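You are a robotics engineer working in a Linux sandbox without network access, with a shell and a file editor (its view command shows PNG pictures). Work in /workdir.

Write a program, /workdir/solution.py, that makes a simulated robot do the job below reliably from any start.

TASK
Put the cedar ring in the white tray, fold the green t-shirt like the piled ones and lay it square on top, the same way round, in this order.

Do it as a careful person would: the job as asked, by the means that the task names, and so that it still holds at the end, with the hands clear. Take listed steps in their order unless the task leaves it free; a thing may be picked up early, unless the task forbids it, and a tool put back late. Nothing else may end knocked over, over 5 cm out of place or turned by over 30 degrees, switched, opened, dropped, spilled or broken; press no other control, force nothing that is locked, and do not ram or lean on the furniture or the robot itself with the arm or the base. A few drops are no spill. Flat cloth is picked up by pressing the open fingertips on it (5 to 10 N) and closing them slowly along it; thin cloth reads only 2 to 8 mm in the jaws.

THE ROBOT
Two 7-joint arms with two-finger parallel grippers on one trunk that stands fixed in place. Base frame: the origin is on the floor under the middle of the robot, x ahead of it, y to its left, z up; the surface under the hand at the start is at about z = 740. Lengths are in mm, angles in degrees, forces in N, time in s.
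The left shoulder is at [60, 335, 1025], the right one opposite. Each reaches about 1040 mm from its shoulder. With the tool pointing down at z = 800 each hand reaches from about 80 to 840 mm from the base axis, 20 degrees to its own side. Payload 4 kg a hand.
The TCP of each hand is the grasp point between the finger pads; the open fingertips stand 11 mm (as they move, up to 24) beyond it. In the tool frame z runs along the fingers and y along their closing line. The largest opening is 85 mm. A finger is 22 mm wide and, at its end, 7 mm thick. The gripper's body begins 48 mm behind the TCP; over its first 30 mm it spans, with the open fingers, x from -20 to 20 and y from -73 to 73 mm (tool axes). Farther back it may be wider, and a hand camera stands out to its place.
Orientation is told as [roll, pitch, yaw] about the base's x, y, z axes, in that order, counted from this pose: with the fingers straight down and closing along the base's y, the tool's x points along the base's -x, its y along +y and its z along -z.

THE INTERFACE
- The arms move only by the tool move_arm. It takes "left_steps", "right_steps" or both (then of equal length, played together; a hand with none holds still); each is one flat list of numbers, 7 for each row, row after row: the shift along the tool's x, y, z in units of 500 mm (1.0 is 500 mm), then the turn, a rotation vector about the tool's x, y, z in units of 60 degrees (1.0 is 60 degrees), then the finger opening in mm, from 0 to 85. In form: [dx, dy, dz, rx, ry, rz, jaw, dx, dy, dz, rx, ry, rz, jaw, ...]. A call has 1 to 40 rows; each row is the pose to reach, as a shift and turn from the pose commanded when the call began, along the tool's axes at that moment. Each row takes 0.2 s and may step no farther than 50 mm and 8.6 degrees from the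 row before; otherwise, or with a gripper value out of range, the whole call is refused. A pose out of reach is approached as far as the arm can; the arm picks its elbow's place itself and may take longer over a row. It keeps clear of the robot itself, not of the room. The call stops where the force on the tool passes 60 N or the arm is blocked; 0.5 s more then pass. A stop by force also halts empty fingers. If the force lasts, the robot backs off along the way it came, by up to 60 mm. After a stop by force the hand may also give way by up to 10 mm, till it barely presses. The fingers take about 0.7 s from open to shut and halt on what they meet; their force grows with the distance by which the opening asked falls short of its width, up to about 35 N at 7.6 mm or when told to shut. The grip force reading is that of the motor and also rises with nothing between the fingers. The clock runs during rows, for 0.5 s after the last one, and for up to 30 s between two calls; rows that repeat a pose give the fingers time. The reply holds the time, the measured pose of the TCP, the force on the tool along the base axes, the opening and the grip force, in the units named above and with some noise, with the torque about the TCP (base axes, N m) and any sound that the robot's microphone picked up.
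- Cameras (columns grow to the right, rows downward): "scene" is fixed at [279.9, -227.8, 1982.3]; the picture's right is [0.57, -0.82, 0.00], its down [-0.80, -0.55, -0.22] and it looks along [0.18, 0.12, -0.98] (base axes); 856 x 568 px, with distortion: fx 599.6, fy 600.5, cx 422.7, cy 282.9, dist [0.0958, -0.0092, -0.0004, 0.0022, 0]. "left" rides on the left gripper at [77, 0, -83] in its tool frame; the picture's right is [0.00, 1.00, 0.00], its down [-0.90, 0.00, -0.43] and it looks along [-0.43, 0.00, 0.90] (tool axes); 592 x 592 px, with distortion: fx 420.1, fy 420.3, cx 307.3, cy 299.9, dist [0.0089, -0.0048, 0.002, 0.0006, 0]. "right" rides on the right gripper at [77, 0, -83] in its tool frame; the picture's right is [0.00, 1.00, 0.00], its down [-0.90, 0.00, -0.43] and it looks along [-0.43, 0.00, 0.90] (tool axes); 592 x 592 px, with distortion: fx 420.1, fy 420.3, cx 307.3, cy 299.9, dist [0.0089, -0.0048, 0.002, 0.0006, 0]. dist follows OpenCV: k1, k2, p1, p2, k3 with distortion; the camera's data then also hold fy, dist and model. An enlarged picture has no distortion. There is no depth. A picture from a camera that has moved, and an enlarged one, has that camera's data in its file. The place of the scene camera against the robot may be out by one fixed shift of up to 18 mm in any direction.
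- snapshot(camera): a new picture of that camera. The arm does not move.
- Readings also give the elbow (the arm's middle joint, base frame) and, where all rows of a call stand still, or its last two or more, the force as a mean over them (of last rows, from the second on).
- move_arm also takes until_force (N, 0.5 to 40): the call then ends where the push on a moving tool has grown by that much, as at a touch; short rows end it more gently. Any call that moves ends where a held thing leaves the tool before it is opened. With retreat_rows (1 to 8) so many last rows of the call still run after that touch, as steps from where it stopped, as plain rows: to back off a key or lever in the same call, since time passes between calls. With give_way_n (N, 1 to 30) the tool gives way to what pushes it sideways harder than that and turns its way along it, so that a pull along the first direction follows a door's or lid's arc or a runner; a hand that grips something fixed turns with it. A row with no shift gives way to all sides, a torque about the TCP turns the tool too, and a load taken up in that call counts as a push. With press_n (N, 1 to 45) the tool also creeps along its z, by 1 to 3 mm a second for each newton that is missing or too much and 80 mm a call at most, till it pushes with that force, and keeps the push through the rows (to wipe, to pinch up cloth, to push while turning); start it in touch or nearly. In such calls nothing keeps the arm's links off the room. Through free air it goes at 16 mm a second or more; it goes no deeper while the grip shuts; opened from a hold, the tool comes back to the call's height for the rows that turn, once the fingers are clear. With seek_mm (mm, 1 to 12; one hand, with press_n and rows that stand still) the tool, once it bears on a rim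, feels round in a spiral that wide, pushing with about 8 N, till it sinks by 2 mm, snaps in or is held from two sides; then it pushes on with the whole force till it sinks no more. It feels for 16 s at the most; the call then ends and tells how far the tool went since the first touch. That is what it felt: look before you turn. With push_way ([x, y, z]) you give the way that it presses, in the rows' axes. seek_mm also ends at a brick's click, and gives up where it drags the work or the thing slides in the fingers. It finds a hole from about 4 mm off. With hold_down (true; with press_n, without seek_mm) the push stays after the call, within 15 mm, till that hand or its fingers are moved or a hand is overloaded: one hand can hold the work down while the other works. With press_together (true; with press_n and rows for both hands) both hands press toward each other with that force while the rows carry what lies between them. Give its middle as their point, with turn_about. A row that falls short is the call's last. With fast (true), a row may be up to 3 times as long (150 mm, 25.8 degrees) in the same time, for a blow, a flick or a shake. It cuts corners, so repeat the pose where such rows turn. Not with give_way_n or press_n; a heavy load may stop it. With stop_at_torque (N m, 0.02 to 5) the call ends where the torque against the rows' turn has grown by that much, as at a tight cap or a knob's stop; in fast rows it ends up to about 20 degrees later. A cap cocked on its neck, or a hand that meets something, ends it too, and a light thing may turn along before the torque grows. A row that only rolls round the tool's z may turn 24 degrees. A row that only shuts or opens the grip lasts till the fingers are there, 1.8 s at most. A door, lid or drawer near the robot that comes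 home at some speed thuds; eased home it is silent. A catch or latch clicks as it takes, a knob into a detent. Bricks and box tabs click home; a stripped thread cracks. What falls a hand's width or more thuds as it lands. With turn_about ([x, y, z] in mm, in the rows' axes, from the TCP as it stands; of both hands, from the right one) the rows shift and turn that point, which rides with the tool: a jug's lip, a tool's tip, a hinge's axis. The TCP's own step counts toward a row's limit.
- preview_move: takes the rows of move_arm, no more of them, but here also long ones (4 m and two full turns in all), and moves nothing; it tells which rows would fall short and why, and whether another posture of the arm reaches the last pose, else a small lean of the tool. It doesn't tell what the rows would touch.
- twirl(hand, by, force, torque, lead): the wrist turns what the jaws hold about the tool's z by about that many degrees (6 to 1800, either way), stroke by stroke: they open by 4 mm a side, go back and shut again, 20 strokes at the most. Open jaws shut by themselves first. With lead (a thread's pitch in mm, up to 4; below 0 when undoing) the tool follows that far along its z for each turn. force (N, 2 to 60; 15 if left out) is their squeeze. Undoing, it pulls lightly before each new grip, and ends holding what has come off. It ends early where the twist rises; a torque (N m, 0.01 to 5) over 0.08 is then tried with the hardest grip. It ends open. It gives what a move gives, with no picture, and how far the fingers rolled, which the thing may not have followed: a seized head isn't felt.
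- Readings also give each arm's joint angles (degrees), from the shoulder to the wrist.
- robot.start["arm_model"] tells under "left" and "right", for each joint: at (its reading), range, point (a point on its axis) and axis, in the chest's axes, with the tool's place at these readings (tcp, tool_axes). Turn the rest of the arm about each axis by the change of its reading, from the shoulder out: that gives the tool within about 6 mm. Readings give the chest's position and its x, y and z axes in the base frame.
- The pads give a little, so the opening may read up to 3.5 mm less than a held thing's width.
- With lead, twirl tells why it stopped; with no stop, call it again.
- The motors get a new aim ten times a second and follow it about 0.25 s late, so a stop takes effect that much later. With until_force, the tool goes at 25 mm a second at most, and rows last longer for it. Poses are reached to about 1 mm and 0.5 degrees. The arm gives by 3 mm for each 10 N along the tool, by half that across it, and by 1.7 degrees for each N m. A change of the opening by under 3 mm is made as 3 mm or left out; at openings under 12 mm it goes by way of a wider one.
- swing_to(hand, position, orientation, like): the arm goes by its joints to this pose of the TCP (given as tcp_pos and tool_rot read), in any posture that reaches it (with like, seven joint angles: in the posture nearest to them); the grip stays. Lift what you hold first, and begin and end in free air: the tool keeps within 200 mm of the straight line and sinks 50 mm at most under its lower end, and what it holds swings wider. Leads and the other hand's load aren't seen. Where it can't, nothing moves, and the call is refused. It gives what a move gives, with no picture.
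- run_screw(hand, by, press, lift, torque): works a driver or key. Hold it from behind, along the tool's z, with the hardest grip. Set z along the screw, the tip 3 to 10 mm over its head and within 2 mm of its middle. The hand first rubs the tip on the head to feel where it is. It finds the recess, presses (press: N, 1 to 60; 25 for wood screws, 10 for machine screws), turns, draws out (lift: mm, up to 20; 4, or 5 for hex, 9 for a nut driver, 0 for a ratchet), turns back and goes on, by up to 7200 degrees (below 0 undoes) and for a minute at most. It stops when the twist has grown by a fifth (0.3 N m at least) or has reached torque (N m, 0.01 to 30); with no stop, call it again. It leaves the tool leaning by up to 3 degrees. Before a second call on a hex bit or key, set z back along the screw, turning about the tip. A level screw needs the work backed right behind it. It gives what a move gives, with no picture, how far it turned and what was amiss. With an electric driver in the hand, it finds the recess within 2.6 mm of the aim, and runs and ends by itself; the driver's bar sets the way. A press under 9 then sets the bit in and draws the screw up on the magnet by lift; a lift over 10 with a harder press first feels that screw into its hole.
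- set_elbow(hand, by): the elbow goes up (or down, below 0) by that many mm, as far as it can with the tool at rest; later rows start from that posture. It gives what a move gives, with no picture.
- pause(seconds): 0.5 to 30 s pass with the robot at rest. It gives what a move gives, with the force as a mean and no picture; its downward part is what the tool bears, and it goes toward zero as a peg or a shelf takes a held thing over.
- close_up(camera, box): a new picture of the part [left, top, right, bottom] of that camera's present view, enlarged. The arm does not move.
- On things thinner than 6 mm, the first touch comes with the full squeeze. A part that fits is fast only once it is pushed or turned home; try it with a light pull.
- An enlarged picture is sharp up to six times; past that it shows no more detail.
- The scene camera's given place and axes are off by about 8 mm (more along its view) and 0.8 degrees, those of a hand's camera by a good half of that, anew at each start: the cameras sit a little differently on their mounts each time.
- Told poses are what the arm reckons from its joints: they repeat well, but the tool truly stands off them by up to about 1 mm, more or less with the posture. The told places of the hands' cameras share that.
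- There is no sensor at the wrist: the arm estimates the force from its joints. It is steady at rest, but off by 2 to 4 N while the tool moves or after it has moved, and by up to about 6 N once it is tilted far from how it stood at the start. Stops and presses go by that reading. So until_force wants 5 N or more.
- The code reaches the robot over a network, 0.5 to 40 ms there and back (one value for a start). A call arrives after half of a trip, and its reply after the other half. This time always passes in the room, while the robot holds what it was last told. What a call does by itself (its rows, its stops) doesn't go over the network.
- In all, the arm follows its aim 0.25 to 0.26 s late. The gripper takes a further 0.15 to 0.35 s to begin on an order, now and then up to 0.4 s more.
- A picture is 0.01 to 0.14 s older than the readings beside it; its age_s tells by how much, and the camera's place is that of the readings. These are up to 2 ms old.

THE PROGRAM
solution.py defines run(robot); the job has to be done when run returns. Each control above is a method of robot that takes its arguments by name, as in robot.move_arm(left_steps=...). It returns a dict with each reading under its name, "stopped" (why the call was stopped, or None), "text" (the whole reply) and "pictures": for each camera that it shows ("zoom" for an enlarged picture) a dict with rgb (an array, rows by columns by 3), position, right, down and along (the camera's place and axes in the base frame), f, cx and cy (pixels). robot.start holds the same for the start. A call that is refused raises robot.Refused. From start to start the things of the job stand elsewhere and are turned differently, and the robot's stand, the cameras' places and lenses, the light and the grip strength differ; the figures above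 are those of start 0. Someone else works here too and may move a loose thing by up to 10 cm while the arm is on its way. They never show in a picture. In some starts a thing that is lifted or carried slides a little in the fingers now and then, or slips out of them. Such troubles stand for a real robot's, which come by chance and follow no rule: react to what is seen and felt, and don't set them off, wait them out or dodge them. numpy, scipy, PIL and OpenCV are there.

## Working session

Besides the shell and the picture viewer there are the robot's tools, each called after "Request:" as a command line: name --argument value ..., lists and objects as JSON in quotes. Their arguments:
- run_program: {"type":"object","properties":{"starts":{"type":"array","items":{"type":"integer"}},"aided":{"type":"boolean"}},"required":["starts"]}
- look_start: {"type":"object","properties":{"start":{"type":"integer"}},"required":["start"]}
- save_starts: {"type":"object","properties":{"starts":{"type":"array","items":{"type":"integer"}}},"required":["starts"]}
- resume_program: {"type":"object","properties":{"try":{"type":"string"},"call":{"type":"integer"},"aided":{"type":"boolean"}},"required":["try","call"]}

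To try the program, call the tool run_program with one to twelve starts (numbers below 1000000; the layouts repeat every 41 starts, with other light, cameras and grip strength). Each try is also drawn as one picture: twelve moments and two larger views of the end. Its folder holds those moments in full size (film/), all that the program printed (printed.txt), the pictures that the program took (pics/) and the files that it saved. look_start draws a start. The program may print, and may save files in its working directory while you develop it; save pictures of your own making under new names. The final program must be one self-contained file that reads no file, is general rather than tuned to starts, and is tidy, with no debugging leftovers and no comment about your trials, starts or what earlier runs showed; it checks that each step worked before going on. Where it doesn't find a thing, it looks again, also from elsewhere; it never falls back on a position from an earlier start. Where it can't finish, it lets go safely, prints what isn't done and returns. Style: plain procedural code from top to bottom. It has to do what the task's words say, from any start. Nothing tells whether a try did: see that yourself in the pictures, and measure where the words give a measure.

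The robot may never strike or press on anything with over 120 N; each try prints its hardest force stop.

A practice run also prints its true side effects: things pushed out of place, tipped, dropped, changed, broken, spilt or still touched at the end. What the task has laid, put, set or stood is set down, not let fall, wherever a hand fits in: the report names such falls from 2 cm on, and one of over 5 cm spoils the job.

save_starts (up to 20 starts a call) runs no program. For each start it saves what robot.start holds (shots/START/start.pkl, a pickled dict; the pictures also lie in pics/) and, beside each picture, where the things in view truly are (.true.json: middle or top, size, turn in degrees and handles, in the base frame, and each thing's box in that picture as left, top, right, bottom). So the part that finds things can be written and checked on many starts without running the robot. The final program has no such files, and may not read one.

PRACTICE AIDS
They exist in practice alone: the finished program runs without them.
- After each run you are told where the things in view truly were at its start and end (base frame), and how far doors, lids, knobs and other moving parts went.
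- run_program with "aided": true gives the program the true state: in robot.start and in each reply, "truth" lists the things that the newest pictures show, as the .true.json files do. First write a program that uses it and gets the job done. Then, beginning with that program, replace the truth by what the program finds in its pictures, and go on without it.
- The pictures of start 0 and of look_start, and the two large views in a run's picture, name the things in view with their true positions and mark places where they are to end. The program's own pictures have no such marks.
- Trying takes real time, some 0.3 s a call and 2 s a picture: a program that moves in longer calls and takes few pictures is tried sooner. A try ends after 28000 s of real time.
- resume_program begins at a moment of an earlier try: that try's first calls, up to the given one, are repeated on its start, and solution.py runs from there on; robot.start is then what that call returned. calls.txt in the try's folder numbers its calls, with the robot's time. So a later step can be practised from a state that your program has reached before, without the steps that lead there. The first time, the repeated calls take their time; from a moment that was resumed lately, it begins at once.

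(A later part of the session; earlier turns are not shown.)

Request:
run_program --starts '[500,501,502,503,504,505,506,507,508,509,510,511]'

```text
start 500: the program ran to its end; ended at 644 s after 231 calls; force stops 0; side effects: none; picture: runs/044_start500/film.png
truly, at the start (base frame, mm): cedar ring middle [535.0, 605.0, 790.0], turned -81.0 degrees; tee tray top [767.0, -310.0, 744.0], turned -90.0 degrees; green t-shirt middle [612.0, 136.0, 772.0], its own corners (two of the hem, then the upper outer ends) [[691.0, 140.0, 741.0], [619.0, 131.0, 741.0], [563.0, 234.0, 741.0], [667.0, 59.0, 741.0]], the middle of its top edge [528.0, 158.0, 745.0], 20% lying open; folded orange t-shirt middle [536.0, 610.0, 771.0], turned -89.0 degrees; folded red t-shirt middle [535.0, 602.0, 750.0], turned -91.0 degrees
truly, at the end (base frame, mm): cedar ring middle [753.0, -286.0, 752.0], turned -76.0 degrees; tee tray top [767.0, -310.0, 744.0], turned -90.0 degrees; green t-shirt middle [524.0, 600.0, 793.0], its own corners (two of the hem, then the upper outer ends) [[601.0, 615.0, 786.0], [608.0, 585.0, 790.0], [553.0, 632.0, 799.0], [549.0, 546.0, 791.0]], the middle of its top edge [641.0, 603.0, 784.0], 27% lying open; cedar block middle [495.0, -335.0, 779.0], turned -73.0 degrees; brush middle [570.0, -335.0, 784.0], turned -88.0 degrees; folded grey shorts middle [536.0, -332.0, 763.0], turned -89.0 degrees; folded black shorts middle [523.0, -342.0, 747.0], turned -91.0 degrees

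start 501: the program ran to its end; ended at 308 s after 120 calls; force stops 0; side effects: none; picture: runs/044_start501/film.png
truly, at the start (base frame, mm): cedar ring middle [535.0, 505.0, 790.0], turned -81.0 degrees; tee tray top [767.0, -410.0, 744.0], turned -90.0 degrees; green t-shirt middle [612.0, 36.0, 772.0], its own corners (two of the hem, then the upper outer ends) [[691.0, 40.0, 741.0], [619.0, 31.0, 741.0], [563.0, 134.0, 741.0], [667.0, -41.0, 741.0]], the middle of its top edge [528.0, 58.0, 745.0], 20% lying open
truly, at the end (base frame, mm): cedar ring middle [751.0, -386.0, 752.0], turned -79.0 degrees; tee tray top [767.0, -410.0, 744.0], turned -90.0 degrees; green t-shirt middle [521.0, 515.0, 794.0], its own corners (two of the hem, then the upper outer ends) [[605.0, 528.0, 786.0], [596.0, 498.0, 785.0], [529.0, 553.0, 805.0], [543.0, 529.0, 793.0]], the middle of its top edge [632.0, 503.0, 783.0], 25% lying open; cedar block middle [495.0, -435.0, 779.0], turned -73.0 degrees; brush middle [570.0, -435.0, 784.0], turned -88.0 degrees; folded grey shorts middle [536.0, -432.0, 763.0], turned -89.0 degrees; folded black shorts middle [523.0, -442.0, 747.0], turned -91.0 degrees

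start 502: the program ran to its end; ended at 324 s after 126 calls; force stops 0; side effects: none; picture: runs/044_start502/film.png
truly, at the start (base frame, mm): cedar ring middle [535.0, 555.0, 790.0], turned -81.0 degrees; tee tray top [767.0, -360.0, 744.0], turned -90.0 degrees; green t-shirt middle [612.0, 86.0, 772.0], its own corners (two of the hem, then the upper outer ends) [[691.0, 90.0, 741.0], [619.0, 81.0, 741.0], [563.0, 184.0, 741.0], [667.0, 9.0, 741.0]], the middle of its top edge [528.0, 108.0, 745.0], 20% lying open; cedar block middle [495.0, -385.0, 779.0], turned -73.0 degrees; folded grey shorts middle [536.0, -382.0, 763.0], turned -89.0 degrees; brush middle [570.0, -385.0, 784.0], turned -88.0 degrees; folded black shorts middle [523.0, -392.0, 747.0], turned -91.0 degrees; folded orange t-shirt middle [536.0, 560.0, 771.0], turned -89.0 degrees; folded red t-shirt middle [535.0, 552.0, 750.0], turned -91.0 degrees
truly, at the end (base frame, mm): cedar ring middle [752.0, -328.0, 752.0], turned -75.0 degrees; tee tray top [767.0, -360.0, 744.0], turned -90.0 degrees; green t-shirt middle [524.0, 559.0, 793.0], its own corners (two of the hem, then the upper outer ends) [[597.0, 578.0, 785.0], [587.0, 534.0, 790.0], [559.0, 583.0, 803.0], [528.0, 555.0, 786.0]], the middle of its top edge [637.0, 573.0, 783.0], 28% lying open; cedar block middle [495.0, -385.0, 779.0], turned -73.0 degrees; brush middle [570.0, -385.0, 784.0], turned -88.0 degrees; folded grey shorts middle [536.0, -382.0, 763.0], turned -89.0 degrees; folded black shorts middle [523.0, -392.0, 747.0], turned -91.0 degrees
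Setback: the cloth is not in the fingers

start 503: the program ran to its end; ended at 302 s after 115 calls; force stops 0; side effects: none; picture: runs/044_start503/film.png
truly, at the start (base frame, mm): cedar ring middle [435.0, 505.0, 790.0], turned -81.0 degrees; tee tray top [667.0, -410.0, 744.0], turned -90.0 degrees; green t-shirt middle [518.0, 54.0, 772.0], its own corners (two of the hem, then the upper outer ends) [[439.0, 49.0, 741.0], [511.0, 58.0, 741.0], [567.0, -44.0, 741.0], [463.0, 131.0, 741.0]], the middle of its top edge [602.0, 32.0, 745.0], 20% lying open; folded orange t-shirt middle [436.0, 510.0, 771.0], turned -89.0 degrees; folded red t-shirt middle [435.0, 502.0, 750.0], turned -91.0 degrees; blue shorts middle [671.0, 479.0, 775.0], its own corners (two of the hem, then the upper outer ends) [[622.0, 496.0, 745.0], [664.0, 380.0, 745.0], [705.0, 428.0, 745.0], [702.0, 473.0, 745.0]], the middle of its top edge [765.0, 509.0, 749.0], 26% lying open; tub middle [667.0, 480.0, 777.0], turned -90.0 degrees
truly, at the end (base frame, mm): cedar ring middle [654.0, -384.0, 752.0], turned -74.0 degrees; tee tray top [667.0, -410.0, 744.0], turned -90.0 degrees; green t-shirt middle [421.0, 510.0, 796.0], its own corners (two of the hem, then the upper outer ends) [[496.0, 518.0, 794.0], [491.0, 490.0, 789.0], [437.0, 535.0, 811.0], [449.0, 515.0, 789.0]], the middle of its top edge [545.0, 515.0, 783.0], 26% lying open; cedar block middle [395.0, -435.0, 779.0], turned -73.0 degrees; brush middle [470.0, -435.0, 784.0], turned -88.0 degrees; folded grey shorts middle [436.0, -432.0, 763.0], turned -89.0 degrees; folded black shorts middle [423.0, -442.0, 747.0], turned -91.0 degrees; white tray middle [667.0, -410.0, 765.0], turned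 -90.0 degrees
Setback: stopped in row 3 (left hand): the held thing left the tool; the commanded pose is now the measured one

start 504: the program ran to its end; ended at 320 s after 121 calls; force stops 0; side effects: none; picture: runs/044_start504/film.png
truly, at the start (base frame, mm): cedar ring middle [485.0, 505.0, 790.0], turned -81.0 degrees; tee tray top [717.0, -410.0, 744.0], turned -90.0 degrees; green t-shirt middle [568.0, 54.0, 772.0], its own corners (two of the hem, then the upper outer ends) [[489.0, 50.0, 741.0], [561.0, 59.0, 741.0], [617.0, -44.0, 741.0], [513.0, 131.0, 741.0]], the middle of its top edge [652.0, 32.0, 745.0], 20% lying open; cedar block middle [445.0, -435.0, 779.0], turned -73.0 degrees; brush middle [520.0, -435.0, 784.0], turned -88.0 degrees; folded grey shorts middle [486.0, -432.0, 763.0], turned -89.0 degrees; folded black shorts middle [473.0, -442.0, 747.0], turned -91.0 degrees
truly, at the end (base frame, mm): cedar ring middle [702.0, -390.0, 752.0], turned -75.0 degrees; tee tray top [717.0, -410.0, 744.0], turned -90.0 degrees; green t-shirt middle [472.0, 514.0, 793.0], its own corners (two of the hem, then the upper outer ends) [[547.0, 537.0, 790.0], [549.0, 486.0, 790.0], [502.0, 564.0, 799.0], [490.0, 562.0, 791.0]], the middle of its top edge [590.0, 500.0, 783.0], 28% lying open; cedar block middle [445.0, -435.0, 779.0], turned -73.0 degrees; brush middle [520.0, -435.0, 784.0], turned -88.0 degrees; folded grey shorts middle [486.0, -432.0, 763.0], turned -89.0 degrees; folded black shorts middle [473.0, -442.0, 747.0], turned -91.0 degrees

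start 505: the program ran to its end; ended at 324 s after 122 calls; force stops 0; side effects: none; picture: runs/044_start505/film.png
truly, at the start (base frame, mm): cedar ring middle [485.0, 455.0, 790.0], turned -81.0 degrees; tee tray top [717.0, -460.0, 744.0], turned -90.0 degrees; green t-shirt middle [568.0, 4.0, 772.0], its own corners (two of the hem, then the upper outer ends) [[489.0, -1.0, 741.0], [561.0, 8.0, 741.0], [617.0, -94.0, 741.0], [513.0, 81.0, 741.0]], the middle of its top edge [652.0, -18.0, 745.0], 20% lying open; brush middle [520.0, -485.0, 784.0], turned -88.0 degrees; cedar block middle [445.0, -485.0, 779.0], turned -73.0 degrees; folded grey shorts middle [486.0, -482.0, 763.0], turned -89.0 degrees; folded black shorts middle [473.0, -492.0, 747.0], turned -91.0 degrees; folded orange t-shirt middle [486.0, 460.0, 771.0], turned -89.0 degrees; white tray middle [717.0, -460.0, 765.0], turned -90.0 degrees; folded red t-shirt middle [485.0, 452.0, 750.0], turned -91.0 degrees
truly, at the end (base frame, mm): cedar ring middle [703.0, -438.0, 752.0], turned -74.0 degrees; tee tray top [717.0, -460.0, 744.0], turned -90.0 degrees; green t-shirt middle [473.0, 462.0, 793.0], its own corners (two of the hem, then the upper outer ends) [[557.0, 495.0, 786.0], [546.0, 445.0, 788.0], [499.0, 501.0, 797.0], [487.0, 434.0, 790.0]], the middle of its top edge [591.0, 457.0, 783.0], 28% lying open; cedar block middle [445.0, -485.0, 779.0], turned -73.0 degrees; brush middle [520.0, -485.0, 784.0], turned -88.0 degrees; folded grey shorts middle [486.0, -482.0, 763.0], turned -89.0 degrees; folded black shorts middle [473.0, -492.0, 747.0], turned -91.0 degrees

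start 506: the program ran to its end; ended at 313 s after 120 calls; force stops 0; side effects: none; picture: runs/044_start506/film.png
truly, at the start (base frame, mm): cedar ring middle [535.0, 455.0, 790.0], turned -81.0 degrees; tee tray top [767.0, -460.0, 744.0], turned -90.0 degrees; green t-shirt middle [612.0, -14.0, 772.0], its own corners (two of the hem, then the upper outer ends) [[691.0, -10.0, 741.0], [619.0, -19.0, 741.0], [563.0, 84.0, 741.0], [667.0, -91.0, 741.0]], the middle of its top edge [528.0, 8.0, 745.0], 20% lying open; cedar block middle [495.0, -485.0, 779.0], turned -73.0 degrees; brush middle [570.0, -485.0, 784.0], turned -88.0 degrees; folded grey shorts middle [536.0, -482.0, 763.0], turned -89.0 degrees; folded black shorts middle [523.0, -492.0, 747.0], turned -91.0 degrees
truly, at the end (base frame, mm): cedar ring middle [750.0, -427.0, 752.0], turned -75.0 degrees; tee tray top [768.0, -460.0, 744.0], turned -90.0 degrees; green t-shirt middle [517.0, 457.0, 795.0], its own corners (two of the hem, then the upper outer ends) [[587.0, 481.0, 785.0], [564.0, 451.0, 793.0], [538.0, 499.0, 800.0], [526.0, 463.0, 787.0]], the middle of its top edge [635.0, 458.0, 783.0], 26% lying open; cedar block middle [495.0, -485.0, 779.0], turned -73.0 degrees; folded grey shorts middle [536.0, -482.0, 763.0], turned -89.0 degrees; brush middle [570.0, -485.0, 784.0], turned -88.0 degrees; folded black shorts middle [523.0, -492.0, 747.0], turned -91.0 degrees

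start 507: the program ran to its end; ended at 341 s after 132 calls; force stops 0; side effects: none; picture: runs/044_start507/film.png
truly, at the start (base frame, mm): cedar ring middle [435.0, 455.0, 790.0], turned -81.0 degrees; tee tray top [667.0, -460.0, 744.0], turned -90.0 degrees; green t-shirt middle [518.0, 4.0, 772.0], its own corners (two of the hem, then the upper outer ends) [[439.0, -1.0, 741.0], [511.0, 8.0, 741.0], [567.0, -94.0, 741.0], [463.0, 81.0, 741.0]], the middle of its top edge [602.0, -18.0, 745.0], 20% lying open; brush middle [470.0, -485.0, 784.0], turned -88.0 degrees; folded grey shorts middle [436.0, -482.0, 763.0], turned -89.0 degrees; cedar block middle [395.0, -485.0, 779.0], turned -73.0 degrees; folded black shorts middle [423.0, -492.0, 747.0], turned -91.0 degrees; white tray middle [667.0, -460.0, 765.0], turned -90.0 degrees; folded orange t-shirt middle [436.0, 460.0, 771.0], turned -89.0 degrees; blue shorts middle [671.0, 429.0, 775.0], its own corners (two of the hem, then the upper outer ends) [[622.0, 446.0, 745.0], [664.0, 330.0, 745.0], [705.0, 378.0, 745.0], [702.0, 423.0, 745.0]], the middle of its top edge [765.0, 459.0, 749.0], 26% lying open; folded red t-shirt middle [435.0, 452.0, 750.0], turned -91.0 degrees; tub middle [667.0, 430.0, 777.0], turned -90.0 degrees; box leaflet middle [879.0, 245.0, 873.0], turned -90.0 degrees; candelabra leaflet middle [879.0, -275.0, 873.0], turned -90.0 degrees
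truly, at the end (base frame, mm): cedar ring middle [655.0, -446.0, 752.0], turned -75.0 degrees; tee tray top [667.0, -460.0, 744.0], turned -90.0 degrees; green t-shirt middle [418.0, 463.0, 793.0], its own corners (two of the hem, then the upper outer ends) [[493.0, 484.0, 790.0], [490.0, 430.0, 790.0], [440.0, 495.0, 803.0], [421.0, 490.0, 789.0]], the middle of its top edge [540.0, 459.0, 783.0], 28% lying open; cedar block middle [395.0, -485.0, 779.0], turned -73.0 degrees; brush middle [470.0, -485.0, 784.0], turned -88.0 degrees; folded grey shorts middle [436.0, -482.0, 763.0], turned -89.0 degrees; folded black shorts middle [423.0, -492.0, 747.0], turned -91.0 degrees; white tray middle [667.0, -460.0, 765.0], turned -90.0 degrees
Setback: the ring is no longer there

start 508: the program ran to its end; ended at 346 s after 133 calls; force stops 0; side effects: none; picture: runs/044_start508/film.png
truly, at the start (base frame, mm): cedar ring middle [385.0, 555.0, 790.0], turned -81.0 degrees; tee tray top [617.0, -360.0, 744.0], turned -90.0 degrees; green t-shirt middle [462.0, 86.0, 772.0], its own corners (two of the hem, then the upper outer ends) [[541.0, 90.0, 741.0], [469.0, 81.0, 741.0], [413.0, 184.0, 741.0], [517.0, 9.0, 741.0]], the middle of its top edge [378.0, 108.0, 745.0], 20% lying open; brush middle [420.0, -385.0, 784.0], turned -88.0 degrees; folded grey shorts middle [386.0, -382.0, 763.0], turned -89.0 degrees; cedar block middle [345.0, -385.0, 779.0], turned -73.0 degrees; folded black shorts middle [373.0, -392.0, 747.0], turned -91.0 degrees; folded orange t-shirt middle [386.0, 560.0, 771.0], turned -89.0 degrees; white tray middle [617.0, -360.0, 765.0], turned -90.0 degrees; folded red t-shirt middle [385.0, 552.0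, 750.0], turned -91.0 degrees; blue shorts middle [621.0, 530.0, 775.0], its own corners (two of the hem, then the upper outer ends) [[572.0, 546.0, 745.0], [614.0, 430.0, 745.0], [655.0, 479.0, 745.0], [652.0, 523.0, 745.0]], the middle of its top edge [715.0, 559.0, 749.0], 26% lying open; candelabra leaflet middle [829.0, -175.0, 873.0], turned -90.0 degrees; tub middle [617.0, 530.0, 777.0], turned -90.0 degrees
truly, at the end (base frame, mm): cedar ring middle [593.0, -322.0, 752.0], turned -75.0 degrees; tee tray top [617.0, -360.0, 744.0], turned -90.0 degrees; green t-shirt middle [369.0, 570.0, 793.0], its own corners (two of the hem, then the upper outer ends) [[448.0, 570.0, 791.0], [453.0, 545.0, 792.0], [367.0, 579.0, 803.0], [422.0, 580.0, 801.0]], the middle of its top edge [490.0, 568.0, 783.0], 26% lying open; brush middle [420.0, -385.0, 784.0], turned -88.0 degrees; cedar block middle [345.0, -385.0, 779.0], turned -73.0 degrees; folded grey shorts middle [386.0, -382.0, 763.0], turned -89.0 degrees; folded black shorts middle [373.0, -392.0, 747.0], turned -91.0 degrees; white tray middle [617.0, -360.0, 765.0], turned -90.0 degrees
Setback: stopped in row 19 (left hand): the held thing left the tool; the commanded pose is now the measured one
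Setback: the cloth is not in the fingers

start 509: the program ran to its end; ended at 338 s after 124 calls; force stops 0; side effects: none; picture: runs/044_start509/film.png
truly, at the start (base frame, mm): cedar ring middle [385.0, 605.0, 790.0], turned -81.0 degrees; tee tray top [617.0, -310.0, 744.0], turned -90.0 degrees; green t-shirt middle [462.0, 136.0, 772.0], its own corners (two of the hem, then the upper outer ends) [[541.0, 140.0, 741.0], [469.0, 131.0, 741.0], [413.0, 234.0, 741.0], [517.0, 59.0, 741.0]], the middle of its top edge [378.0, 158.0, 745.0], 20% lying open; blue shorts middle [621.0, 580.0, 775.0], its own corners (two of the hem, then the upper outer ends) [[572.0, 596.0, 745.0], [614.0, 480.0, 745.0], [655.0, 528.0, 745.0], [652.0, 573.0, 745.0]], the middle of its top edge [715.0, 609.0, 749.0], 26% lying open; folded orange t-shirt middle [386.0, 610.0, 771.0], turned -89.0 degrees; tub middle [617.0, 580.0, 777.0], turned -90.0 degrees; folded red t-shirt middle [385.0, 602.0, 750.0], turned -91.0 degrees; brush middle [420.0, -335.0, 784.0], turned -88.0 degrees; box leaflet middle [829.0, 395.0, 873.0], turned -90.0 degrees; folded grey shorts middle [386.0, -332.0, 763.0], turned -89.0 degrees; cedar block middle [345.0, -335.0, 779.0], turned -73.0 degrees; folded black shorts middle [373.0, -342.0, 747.0], turned -91.0 degrees; white tray middle [617.0, -310.0, 765.0], turned -90.0 degrees
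truly, at the end (base frame, mm): cedar ring middle [602.0, -283.0, 752.0], turned -74.0 degrees; tee tray top [617.0, -310.0, 744.0], turned -90.0 degrees; green t-shirt middle [373.0, 611.0, 794.0], its own corners (two of the hem, then the upper outer ends) [[453.0, 617.0, 790.0], [453.0, 590.0, 791.0], [383.0, 651.0, 808.0], [385.0, 625.0, 788.0]], the middle of its top edge [496.0, 616.0, 783.0], 26% lying open; brush middle [420.0, -335.0, 784.0], turned -88.0 degrees; cedar block middle [345.0, -335.0, 779.0], turned -73.0 degrees; folded grey shorts middle [386.0, -332.0, 763.0], turned -89.0 degrees; folded black shorts middle [373.0, -342.0, 747.0], turned -91.0 degrees; white tray middle [617.0, -310.0, 765.0], turned -90.0 degrees

start 510: the program ran to its end; ended at 303 s after 120 calls; force stops 0; side effects: none; picture: runs/044_start510/film.png
truly, at the start (base frame, mm): cedar ring middle [485.0, 555.0, 790.0], turned -81.0 degrees; tee tray top [717.0, -360.0, 744.0], turned -90.0 degrees; green t-shirt middle [562.0, 86.0, 772.0], its own corners (two of the hem, then the upper outer ends) [[641.0, 90.0, 741.0], [569.0, 81.0, 741.0], [513.0, 184.0, 741.0], [617.0, 9.0, 741.0]], the middle of its top edge [478.0, 108.0, 745.0], 20% lying open; folded orange t-shirt middle [486.0, 560.0, 771.0], turned -89.0 degrees; folded red t-shirt middle [485.0, 552.0, 750.0], turned -91.0 degrees
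truly, at the end (base frame, mm): cedar ring middle [701.0, -329.0, 752.0], turned -77.0 degrees; tee tray top [717.0, -360.0, 744.0], turned -90.0 degrees; green t-shirt middle [465.0, 564.0, 793.0], its own corners (two of the hem, then the upper outer ends) [[541.0, 585.0, 788.0], [548.0, 554.0, 792.0], [489.0, 584.0, 803.0], [493.0, 571.0, 786.0]], the middle of its top edge [584.0, 559.0, 783.0], 28% lying open; cedar block middle [445.0, -385.0, 779.0], turned -73.0 degrees; brush middle [520.0, -385.0, 784.0], turned -88.0 degrees; folded grey shorts middle [486.0, -382.0, 763.0], turned -89.0 degrees; folded black shorts middle [473.0, -392.0, 747.0], turned -91.0 degrees

start 511: the program ran to its end; ended at 259 s after 161 calls; force stops 0; side effects: tee cedar was dropped, not set down; cedar ring was let fall 6 cm into its place; picture: runs/044_start511/film.png
truly, at the start (base frame, mm): cedar ring middle [435.0, 405.0, 790.0], turned -81.0 degrees; tee tray top [667.0, -510.0, 744.0], turned -90.0 degrees; green t-shirt middle [512.0, -64.0, 772.0], its own corners (two of the hem, then the upper outer ends) [[591.0, -60.0, 741.0], [519.0, -69.0, 741.0], [463.0, 34.0, 741.0], [567.0, -141.0, 741.0]], the middle of its top edge [428.0, -42.0, 745.0], 20% lying open; brush middle [470.0, -535.0, 784.0], turned -88.0 degrees; folded grey shorts middle [436.0, -532.0, 763.0], turned -89.0 degrees; cedar block middle [395.0, -535.0, 779.0], turned -73.0 degrees; folded black shorts middle [423.0, -542.0, 747.0], turned -91.0 degrees; white tray middle [667.0, -510.0, 765.0], turned -90.0 degrees; folded orange t-shirt middle [436.0, 410.0, 771.0], turned -89.0 degrees; folded red t-shirt middle [435.0, 402.0, 750.0], turned -91.0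 degrees
truly, at the end (base frame, mm): cedar ring middle [656.0, -523.0, 761.0], turned -82.0 degrees; tee tray top [667.0, -510.0, 744.0], turned -90.0 degrees; green t-shirt middle [643.0, -404.0, 772.0], its own corners (two of the hem, then the upper outer ends) [[702.0, -298.0, 768.0], [643.0, -382.0, 786.0], [539.0, -376.0, 753.0], [687.0, -345.0, 741.0]], the middle of its top edge [549.0, -343.0, 784.0], 27% lying open; cedar block middle [395.0, -535.0, 779.0], turned -73.0 degrees; brush middle [470.0, -535.0, 784.0], turned -88.0 degrees; folded grey shorts middle [436.0, -532.0, 763.0], turned -89.0 degrees; folded black shorts middle [423.0, -542.0, 747.0], turned -91.0 degrees; white tray middle [667.0, -510.0, 765.0], turned -90.0 degrees
Setback: the tray is not in sight
Setback: the tray is not in sight
Setback: the tray is not in sight
Setback: the tray is not in sight
Setback: the tray is not in sight
Setback: the tray is not in sight
Setback: the tray is not in sight
Setback: the tray is not in sight
Not done: putting the ring in the tray, folding the shirt and laying it on the pile (the ring is not in the tray)
```

```bash
cd /workdir; ls runs | tail -20; ls runs/044_start511 runs/044_start511/pics runs/044_start511/film; cat runs/044_start511/printed.txt
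```

```text
043_start2
043_start23
043_start3
043_start4
043_start6
043_start7
043_start8
043_start9
044_start500
044_start501
044_start502
044_start503
044_start504
044_start505
044_start506
044_start507
044_start508
044_start509
044_start510
044_start511
runs/044_start511:
calls.txt
film
film.png
pics
printed.txt
solution.py

runs/044_start511/film:
00_0s.png
01_21s.png
02_41s.png
03_60s.png
04_79s.png
05_97s.png
06_110s.png
07_133s.png
08_162s.png
09_192s.png
10_228s.png
11_259s.png

runs/044_start511/pics:
000_left.json
000_left.png
000_right.json
000_right.png
000_scene.json
000_scene.png
006_left.json
006_left.png
009_left.json
009_left.png
011_left.json
011_left.png
012_left.json
012_left.png
015_right.json
015_right.png
017_left.json
017_left.png
021_left.json
021_left.png
031_left.json
031_left.png
034_right.json
034_right.png
038_right.json
038_right.png
049_right.json
049_right.png
051_right.json
051_right.png
055_left.json
055_left.png
059_left.json
059_left.png
062_right.json
062_right.png
064_left.json
064_left.png
067_left.json
067_left.png
070_right.json
070_right.png
073_right.json
073_right.png
075_left.json
075_left.png
078_left.json
078_left.png
080_right.json
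080_right.png
082_left.json
082_left.png
085_left.json
085_left.png
088_right.json
088_right.png
090_right.json
090_right.png
093_left.json
093_left.png
096_left.json
096_left.png
099_right.json
099_right.png
101_left.json
101_left.png
103_left.json
103_left.png
107_right.json
107_right.png
109_right.json
109_right.png
111_left.json
111_left.png
114_left.json
114_left.png
116_right.json
116_right.png
118_left.json
118_left.png
121_left.json
121_left.png
124_right.json
124_right.png
126_right.json
126_right.png
129_left.json
129_left.png
132_left.json
132_left.png
134_right.json
134_right.png
137_left.json
137_left.png
139_left.json
139_left.png
142_right.json
142_right.png
144_right.json
144_right.png
147_left.json
147_left.png
149_left.json
149_left.png
151_right.json
151_right.png
153_left.json
153_left.png
155_left.json
155_left.png
159_right.json
159_right.png
161_right.json
161_right.png
163_left.json
163_left.png
167_left.json
167_left.png
169_right.json
169_right.png
171_left.json
171_left.png
173_left.json
173_left.png
176_right.json
176_right.png
178_right.json
178_right.png
181_left.json
181_left.png
183_left.json
183_left.png
185_right.json
185_right.png
187_left.json
187_left.png
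190_left.json
190_left.png
Setback: the tray is not in sight
Setback: the tray is not in sight
Setback: the tray is not in sight
Setback: the tray is not in sight
Setback: the tray is not in sight
Setback: the tray is not in sight
Setback: the tray is not in sight
Setback: the tray is not in sight
Not done: putting the ring in the tray, folding the shirt and laying it on the pile (the ring is not in the tray)
```

```bash
cd /workdir; cat dev/src/3_ring.py; cat runs/044_start511/calls.txt | cut -c1-220
```

```text
# ---------------------------------------------------------------- the table and the ring

def find_heap():
    for hand, xy in (("left", (420, 50)), ("left", (500, 350)), ("right", (500, -300))):
        heap = shirt_in(look_down(hand, xy))
        if heap is not None:
            return heap
    raise Trouble("the shirt is not in sight")


def survey():
    """Finds the shirt and the free part of the table, and measures the left camera's error on the way."""
    for h in HANDS[::-1]:
        swing(h, rest_pose(h))
    for _ in range(3):
        heap = find_heap()
        error = camera_error([look_down("left", centroid(heap) - [60, 0], yaw) for yaw in (90.0, 180.0)])
        if error is not None and length(error) < 25:
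            S["left error"] = error
            break
    picture = snapshot("left")
    measure_table(picture, heap)
    S["spot"] = handover_spot(picture)
    log("error", S.get("left error"), "spot", S["spot"])


def handover_spot(picture):
    """A bare place on the table, as near to both shoulders as there is one."""
    view = top_view(picture, TABLE)
    bare = cv2.morphologyEx(view["wood"].astype(np.uint8), cv2.MORPH_CLOSE, np.ones((5, 5)))
    places = view["places"][cv2.distanceTransform(bare, cv2.DIST_L2, 5) * view["pixel"] > 80]
    if not len(places):
        raise Trouble("the table has no bare place")
    return places[cdist(places, [shoulder(h)[:2] for h in HANDS]).max(1).argmin()]


def find(name, finder, first):
    """Looks down on the stretch of the table first mm left of its middle, then on the others, till the finder sees its thing."""
    for forward in (130, 260):
        for aside in sorted((440, 0, -440), key=lambda a: abs(a - first)):
            thing = finder(look_down("left" if aside >= 0 else "right", [S["front"] + forward, S["middle"] + aside]))
            if thing is not None:
                return thing
    raise Trouble(f"the {name} is not in sight")


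def room_in(tray, point):
    """How far the point lies inside the tray's walls, along each of the tray's sides."""
    return tray["size"] / 2 - abs(frame(tray["angle"]) @ (point[:2] - tray["middle"]))


def nearest_hand(point):
    return min(HANDS, key=lambda h: length(point[:2] - shoulder(h)[:2]))


def take_ring(hand, ring, grip):
    """Follows the ring from close above, feels for what it lies on and grips it; gives that height."""
    go({h: at(rest_pose(h)) for h in HANDS if h != hand})
    for _ in range(4):
        pose = grip_pose(hand, ring, *grip)
        go({hand: at(pose, 150, 85)}, {hand: at(pose, 50, 85)}, still([hand]))
        seen = ring_in(snapshot(hand))
        if seen is None:
            raise Trouble("the ring is no longer there")
        moved, ring = length((seen - ring)[:2]), seen
        if moved < 20:
            break
    ground = feel(hand, grip_pose(hand, ring, *grip), 72, 25, 30)
    brief("ground %.1f ring %s" % (ground, ring.round()), [hand])
    go({hand: dict(p=np.r_[S[hand][:2], ground + 3 - drawn_back(RING_WIDTH)])}, {hand: dict(jaw=0)})
    brief("ring", [hand])
    if abs(opening(hand) - RING_WIDTH) > 5:
        raise Trouble("the ring is not in the fingers")
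    return ground


def set_ring_down(hand, way_points, height, grip=(90, 0)):
    """Carries the ring at that height and lowers it at the last point till it touches."""
    poses = [grip_pose(hand, np.r_[xy, height], *grip) for xy in way_points]
    go({hand: dict(p=np.r_[S[hand][:2], height])}, *[{hand: at(q)} for q in poses], {hand: at(poses[-1], TABLE + 22 - height)}, still([hand]), step=35)
    touched = go({hand: at(poses[-1], TABLE - 12 - height)}, step=5, until_force=6)
    brief("set %s" % touched, [hand])
    go({hand: dict(jaw=70), "rows": 2}, {hand: dict(by=[0, 0, 150])})


def hand_over(hand, ring):
    """Brings the ring to the place on the table that both hands reach."""
    ground = take_ring(hand, ring, (90, 0))
    set_ring_down(hand, [[S["front"] + 85, ring[1] - SIDE[hand] * 150], S["spot"]], ground + 20)


def bring_to_tray(hand, ring, tray):
    """Sets the ring down near the tray's middle; next to a wall of the tray the fingers close along that wall."""
    room = room_in(tray, ring)
    grip = (tray["angle"], 90 * np.sign(room[1])) if abs(room[1]) < 85 and room[1] < room[0] else (90, 0)
    beside, within = [tray["middle"] - [20, SIDE[hand] * across] @ frame(tray["angle"]) for across in (tray["size"][1] / 2 + 50, 25)]
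    height = take_ring(hand, ring, grip) + 20
    if room.min() > 8:
        set_ring_down(hand, [within], height, grip)
    else:
        set_ring_down(hand, [beside, within], max(height, TABLE + 72), grip)


def put_ring_in_tray():
    """Where one hand does not reach both the ring and the tray, the ring changes hands on the table.

    A ring that has slipped into the tray is taken again and set down, if the fingers have room there.
    """
    tray, aside, slipped, retakes = find("tray", tray_in, -440), 440, False, 0
    for _ in range(10):
        try:
            ring = find("ring", ring_in, aside)
            aside, hand = ring[1] - S["middle"], nearest_hand(tray["middle"])
            log("ring at", ring, slipped, tray)
            if length((ring - shoulder(hand))[:2]) > 700 and nearest_hand(ring) != hand:
                hand = nearest_hand(ring)
                hand_over(hand, ring)
            else:
                tray = find("tray", tray_in, tray["middle"][1] - S["middle"])
                room = room_in(tray, ring)
                if room.min() > 8:
                    if not slipped or room.max() < 85 or retakes == 2:
                        return
                    retakes += 1
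                bring_to_tray(hand, ring, tray)
            aside, slipped = S[hand][1] - S["middle"], False
        except Trouble as trouble:
            log("trouble", trouble)
            print("Setback:", trouble)
            slipped = True
            for h in HANDS:
                if holds(h) and S[h][2] > TABLE + 55 and "left the tool" not in str(trouble):
                    set_ring_down(h, [S["spot"]], S[h][2])
            back_off()
    raise Trouble("the ring is not in the tray")


def measure_pile():
    """Feels how high the pile is and measures its top shirt, whose rounded edges reach a little beyond its face."""
    S["pile top"] = TABLE + 40
    middle = find("pile", pile_in, 440)["middle"]
    hand = nearest_hand(middle)
    pose = grip_pose(hand, np.r_[middle, TABLE], 90)
    go({hand: at(pose, 200, 40)})
    S["pile top"] = feel(hand, pose, 40, 100, 0)
    log("pile top", S["pile top"])
    go({hand: at(pose, 200, 40)})
    S["pile"] = find("pile", pile_in, middle[1] - S["middle"])
    S["packet"] = S["pile"]["size"] + [12, 10]
    if abs(S["pile"]["angle"]) > 45:
        raise Trouble("the pile is turned too far for the arms")


1 7.4 s swing_to
2 14.8 s swing_to
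3 17.9 s move_arm
4 17.9 s snapshot
5 21.1 s move_arm
6 21.1 s snapshot
7 25.0 s move_arm
8 25.1 s snapshot
9 25.2 s snapshot
10 28.2 s move_arm
11 28.2 s snapshot
12 30.6 s move_arm
13 30.6 s snapshot
14 31.4 s move_arm
15 34.5 s move_arm
16 34.5 s snapshot
17 36.4 s move_arm
18 38.9 s move_arm
19 41.2 s move_arm
20 44.9 s move_arm
21 46.9 s move_arm
22 49.2 s move_arm
23 51.5 s move_arm
24 51.5 s snapshot
25 54.3 s move_arm
26 54.4 s snapshot
27 55.2 s move_arm
28 59.7 s move_arm
29 59.7 s snapshot
30 60.9 s move_arm
31 63.4 s move_arm
32 65.8 s move_arm
33 71.7 s move_arm
34 73.3 s move_arm
35 76.4 s move_arm
36 78.9 s move_arm
37 78.9 s snapshot
38 80.5 s move_arm
39 80.5 s snapshot
40 84.0 s move_arm
41 87.9 s swing_to
42 87.9 s snapshot
43 91.3 s move_arm
44 95.2 s swing_to
45 95.2 s snapshot
46 97.0 s move_arm
47 97.1 s snapshot
48 100.7 s move_arm
49 100.7 s snapshot
50 104.1 s move_arm
51 104.1 s snapshot
52 106.0 s move_arm
53 108.3 s move_arm
54 108.3 s snapshot
55 109.9 s move_arm
56 109.9 s snapshot
57 113.5 s move_arm
58 113.5 s snapshot
59 116.9 s move_arm
60 116.9 s snapshot
61 119.5 s move_arm
62 119.5 s snapshot
63 122.6 s move_arm
64 122.7 s snapshot
65 125.3 s move_arm
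66 125.3 s snapshot
67 126.5 s move_arm
68 128.8 s move_arm
69 128.8 s snapshot
70 129.6 s move_arm
71 129.6 s snapshot
72 133.2 s move_arm
73 133.2 s snapshot
74 136.5 s move_arm
75 139.2 s swing_to
76 139.2 s snapshot
77 141.9 s move_arm
78 141.9 s snapshot
79 145.5 s move_arm
80 145.6 s snapshot
81 148.9 s move_arm
82 148.9 s snapshot
83 150.9 s move_arm
84 153.2 s move_arm
85 153.2 s snapshot
86 154.8 s move_arm
87 154.8 s snapshot
88 158.3 s move_arm
89 158.4 s snapshot
90 161.7 s move_arm
91 161.7 s snapshot
92 164.3 s move_arm
93 164.3 s snapshot
94 167.9 s move_arm
95 167.9 s snapshot
96 171.3 s move_arm
97 171.3 s snapshot
98 173.3 s move_arm
99 175.6 s move_arm
100 175.6 s snapshot
101 177.1 s move_arm
102 177.1 s snapshot
103 180.7 s move_arm
104 180.7 s snapshot
105 183.4 s move_arm
106 186.9 s swing_to
107 186.9 s snapshot
108 188.7 s move_arm
109 188.7 s snapshot
110 192.4 s move_arm
111 192.4 s snapshot
112 195.8 s move_arm
113 195.8 s snapshot
114 197.8 s move_arm
115 199.5 s move_arm
116 199.5 s snapshot
117 200.3 s move_arm
118 200.3 s snapshot
119 203.2 s move_arm
120 203.2 s snapshot
121 206.0 s move_arm
122 206.0 s snapshot
123 207.8 s move_arm
124 207.8 s snapshot
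125 210.8 s move_arm
126 210.8 s snapshot
127 213.5 s move_arm
128 213.5 s snapshot
129 214.7 s move_arm
130 217.0 s move_arm
131 217.0 s snapshot
132 218.6 s move_arm
133 218.6 s snapshot
134 222.2 s move_arm
135 222.2 s snapshot
136 224.9 s move_arm
137 228.4 s swing_to
138 228.4 s snapshot
139 230.2 s move_arm
140 230.2 s snapshot
141 233.1 s move_arm
142 233.1 s snapshot
143 235.8 s move_arm
144 235.8 s snapshot
145 237.0 s move_arm
146 238.8 s move_arm
147 238.8 s snapshot
148 239.6 s move_arm
149 239.6 s snapshot
150 243.2 s move_arm
151 243.2 s snapshot
152 246.6 s move_arm
153 246.6 s snapshot
154 249.2 s move_arm
155 249.2 s snapshot
156 252.8 s move_arm
157 252.8 s snapshot
158 256.2 s move_arm
159 256.2 s snapshot
160 258.1 s move_arm
161 259.3 s move_arm
```

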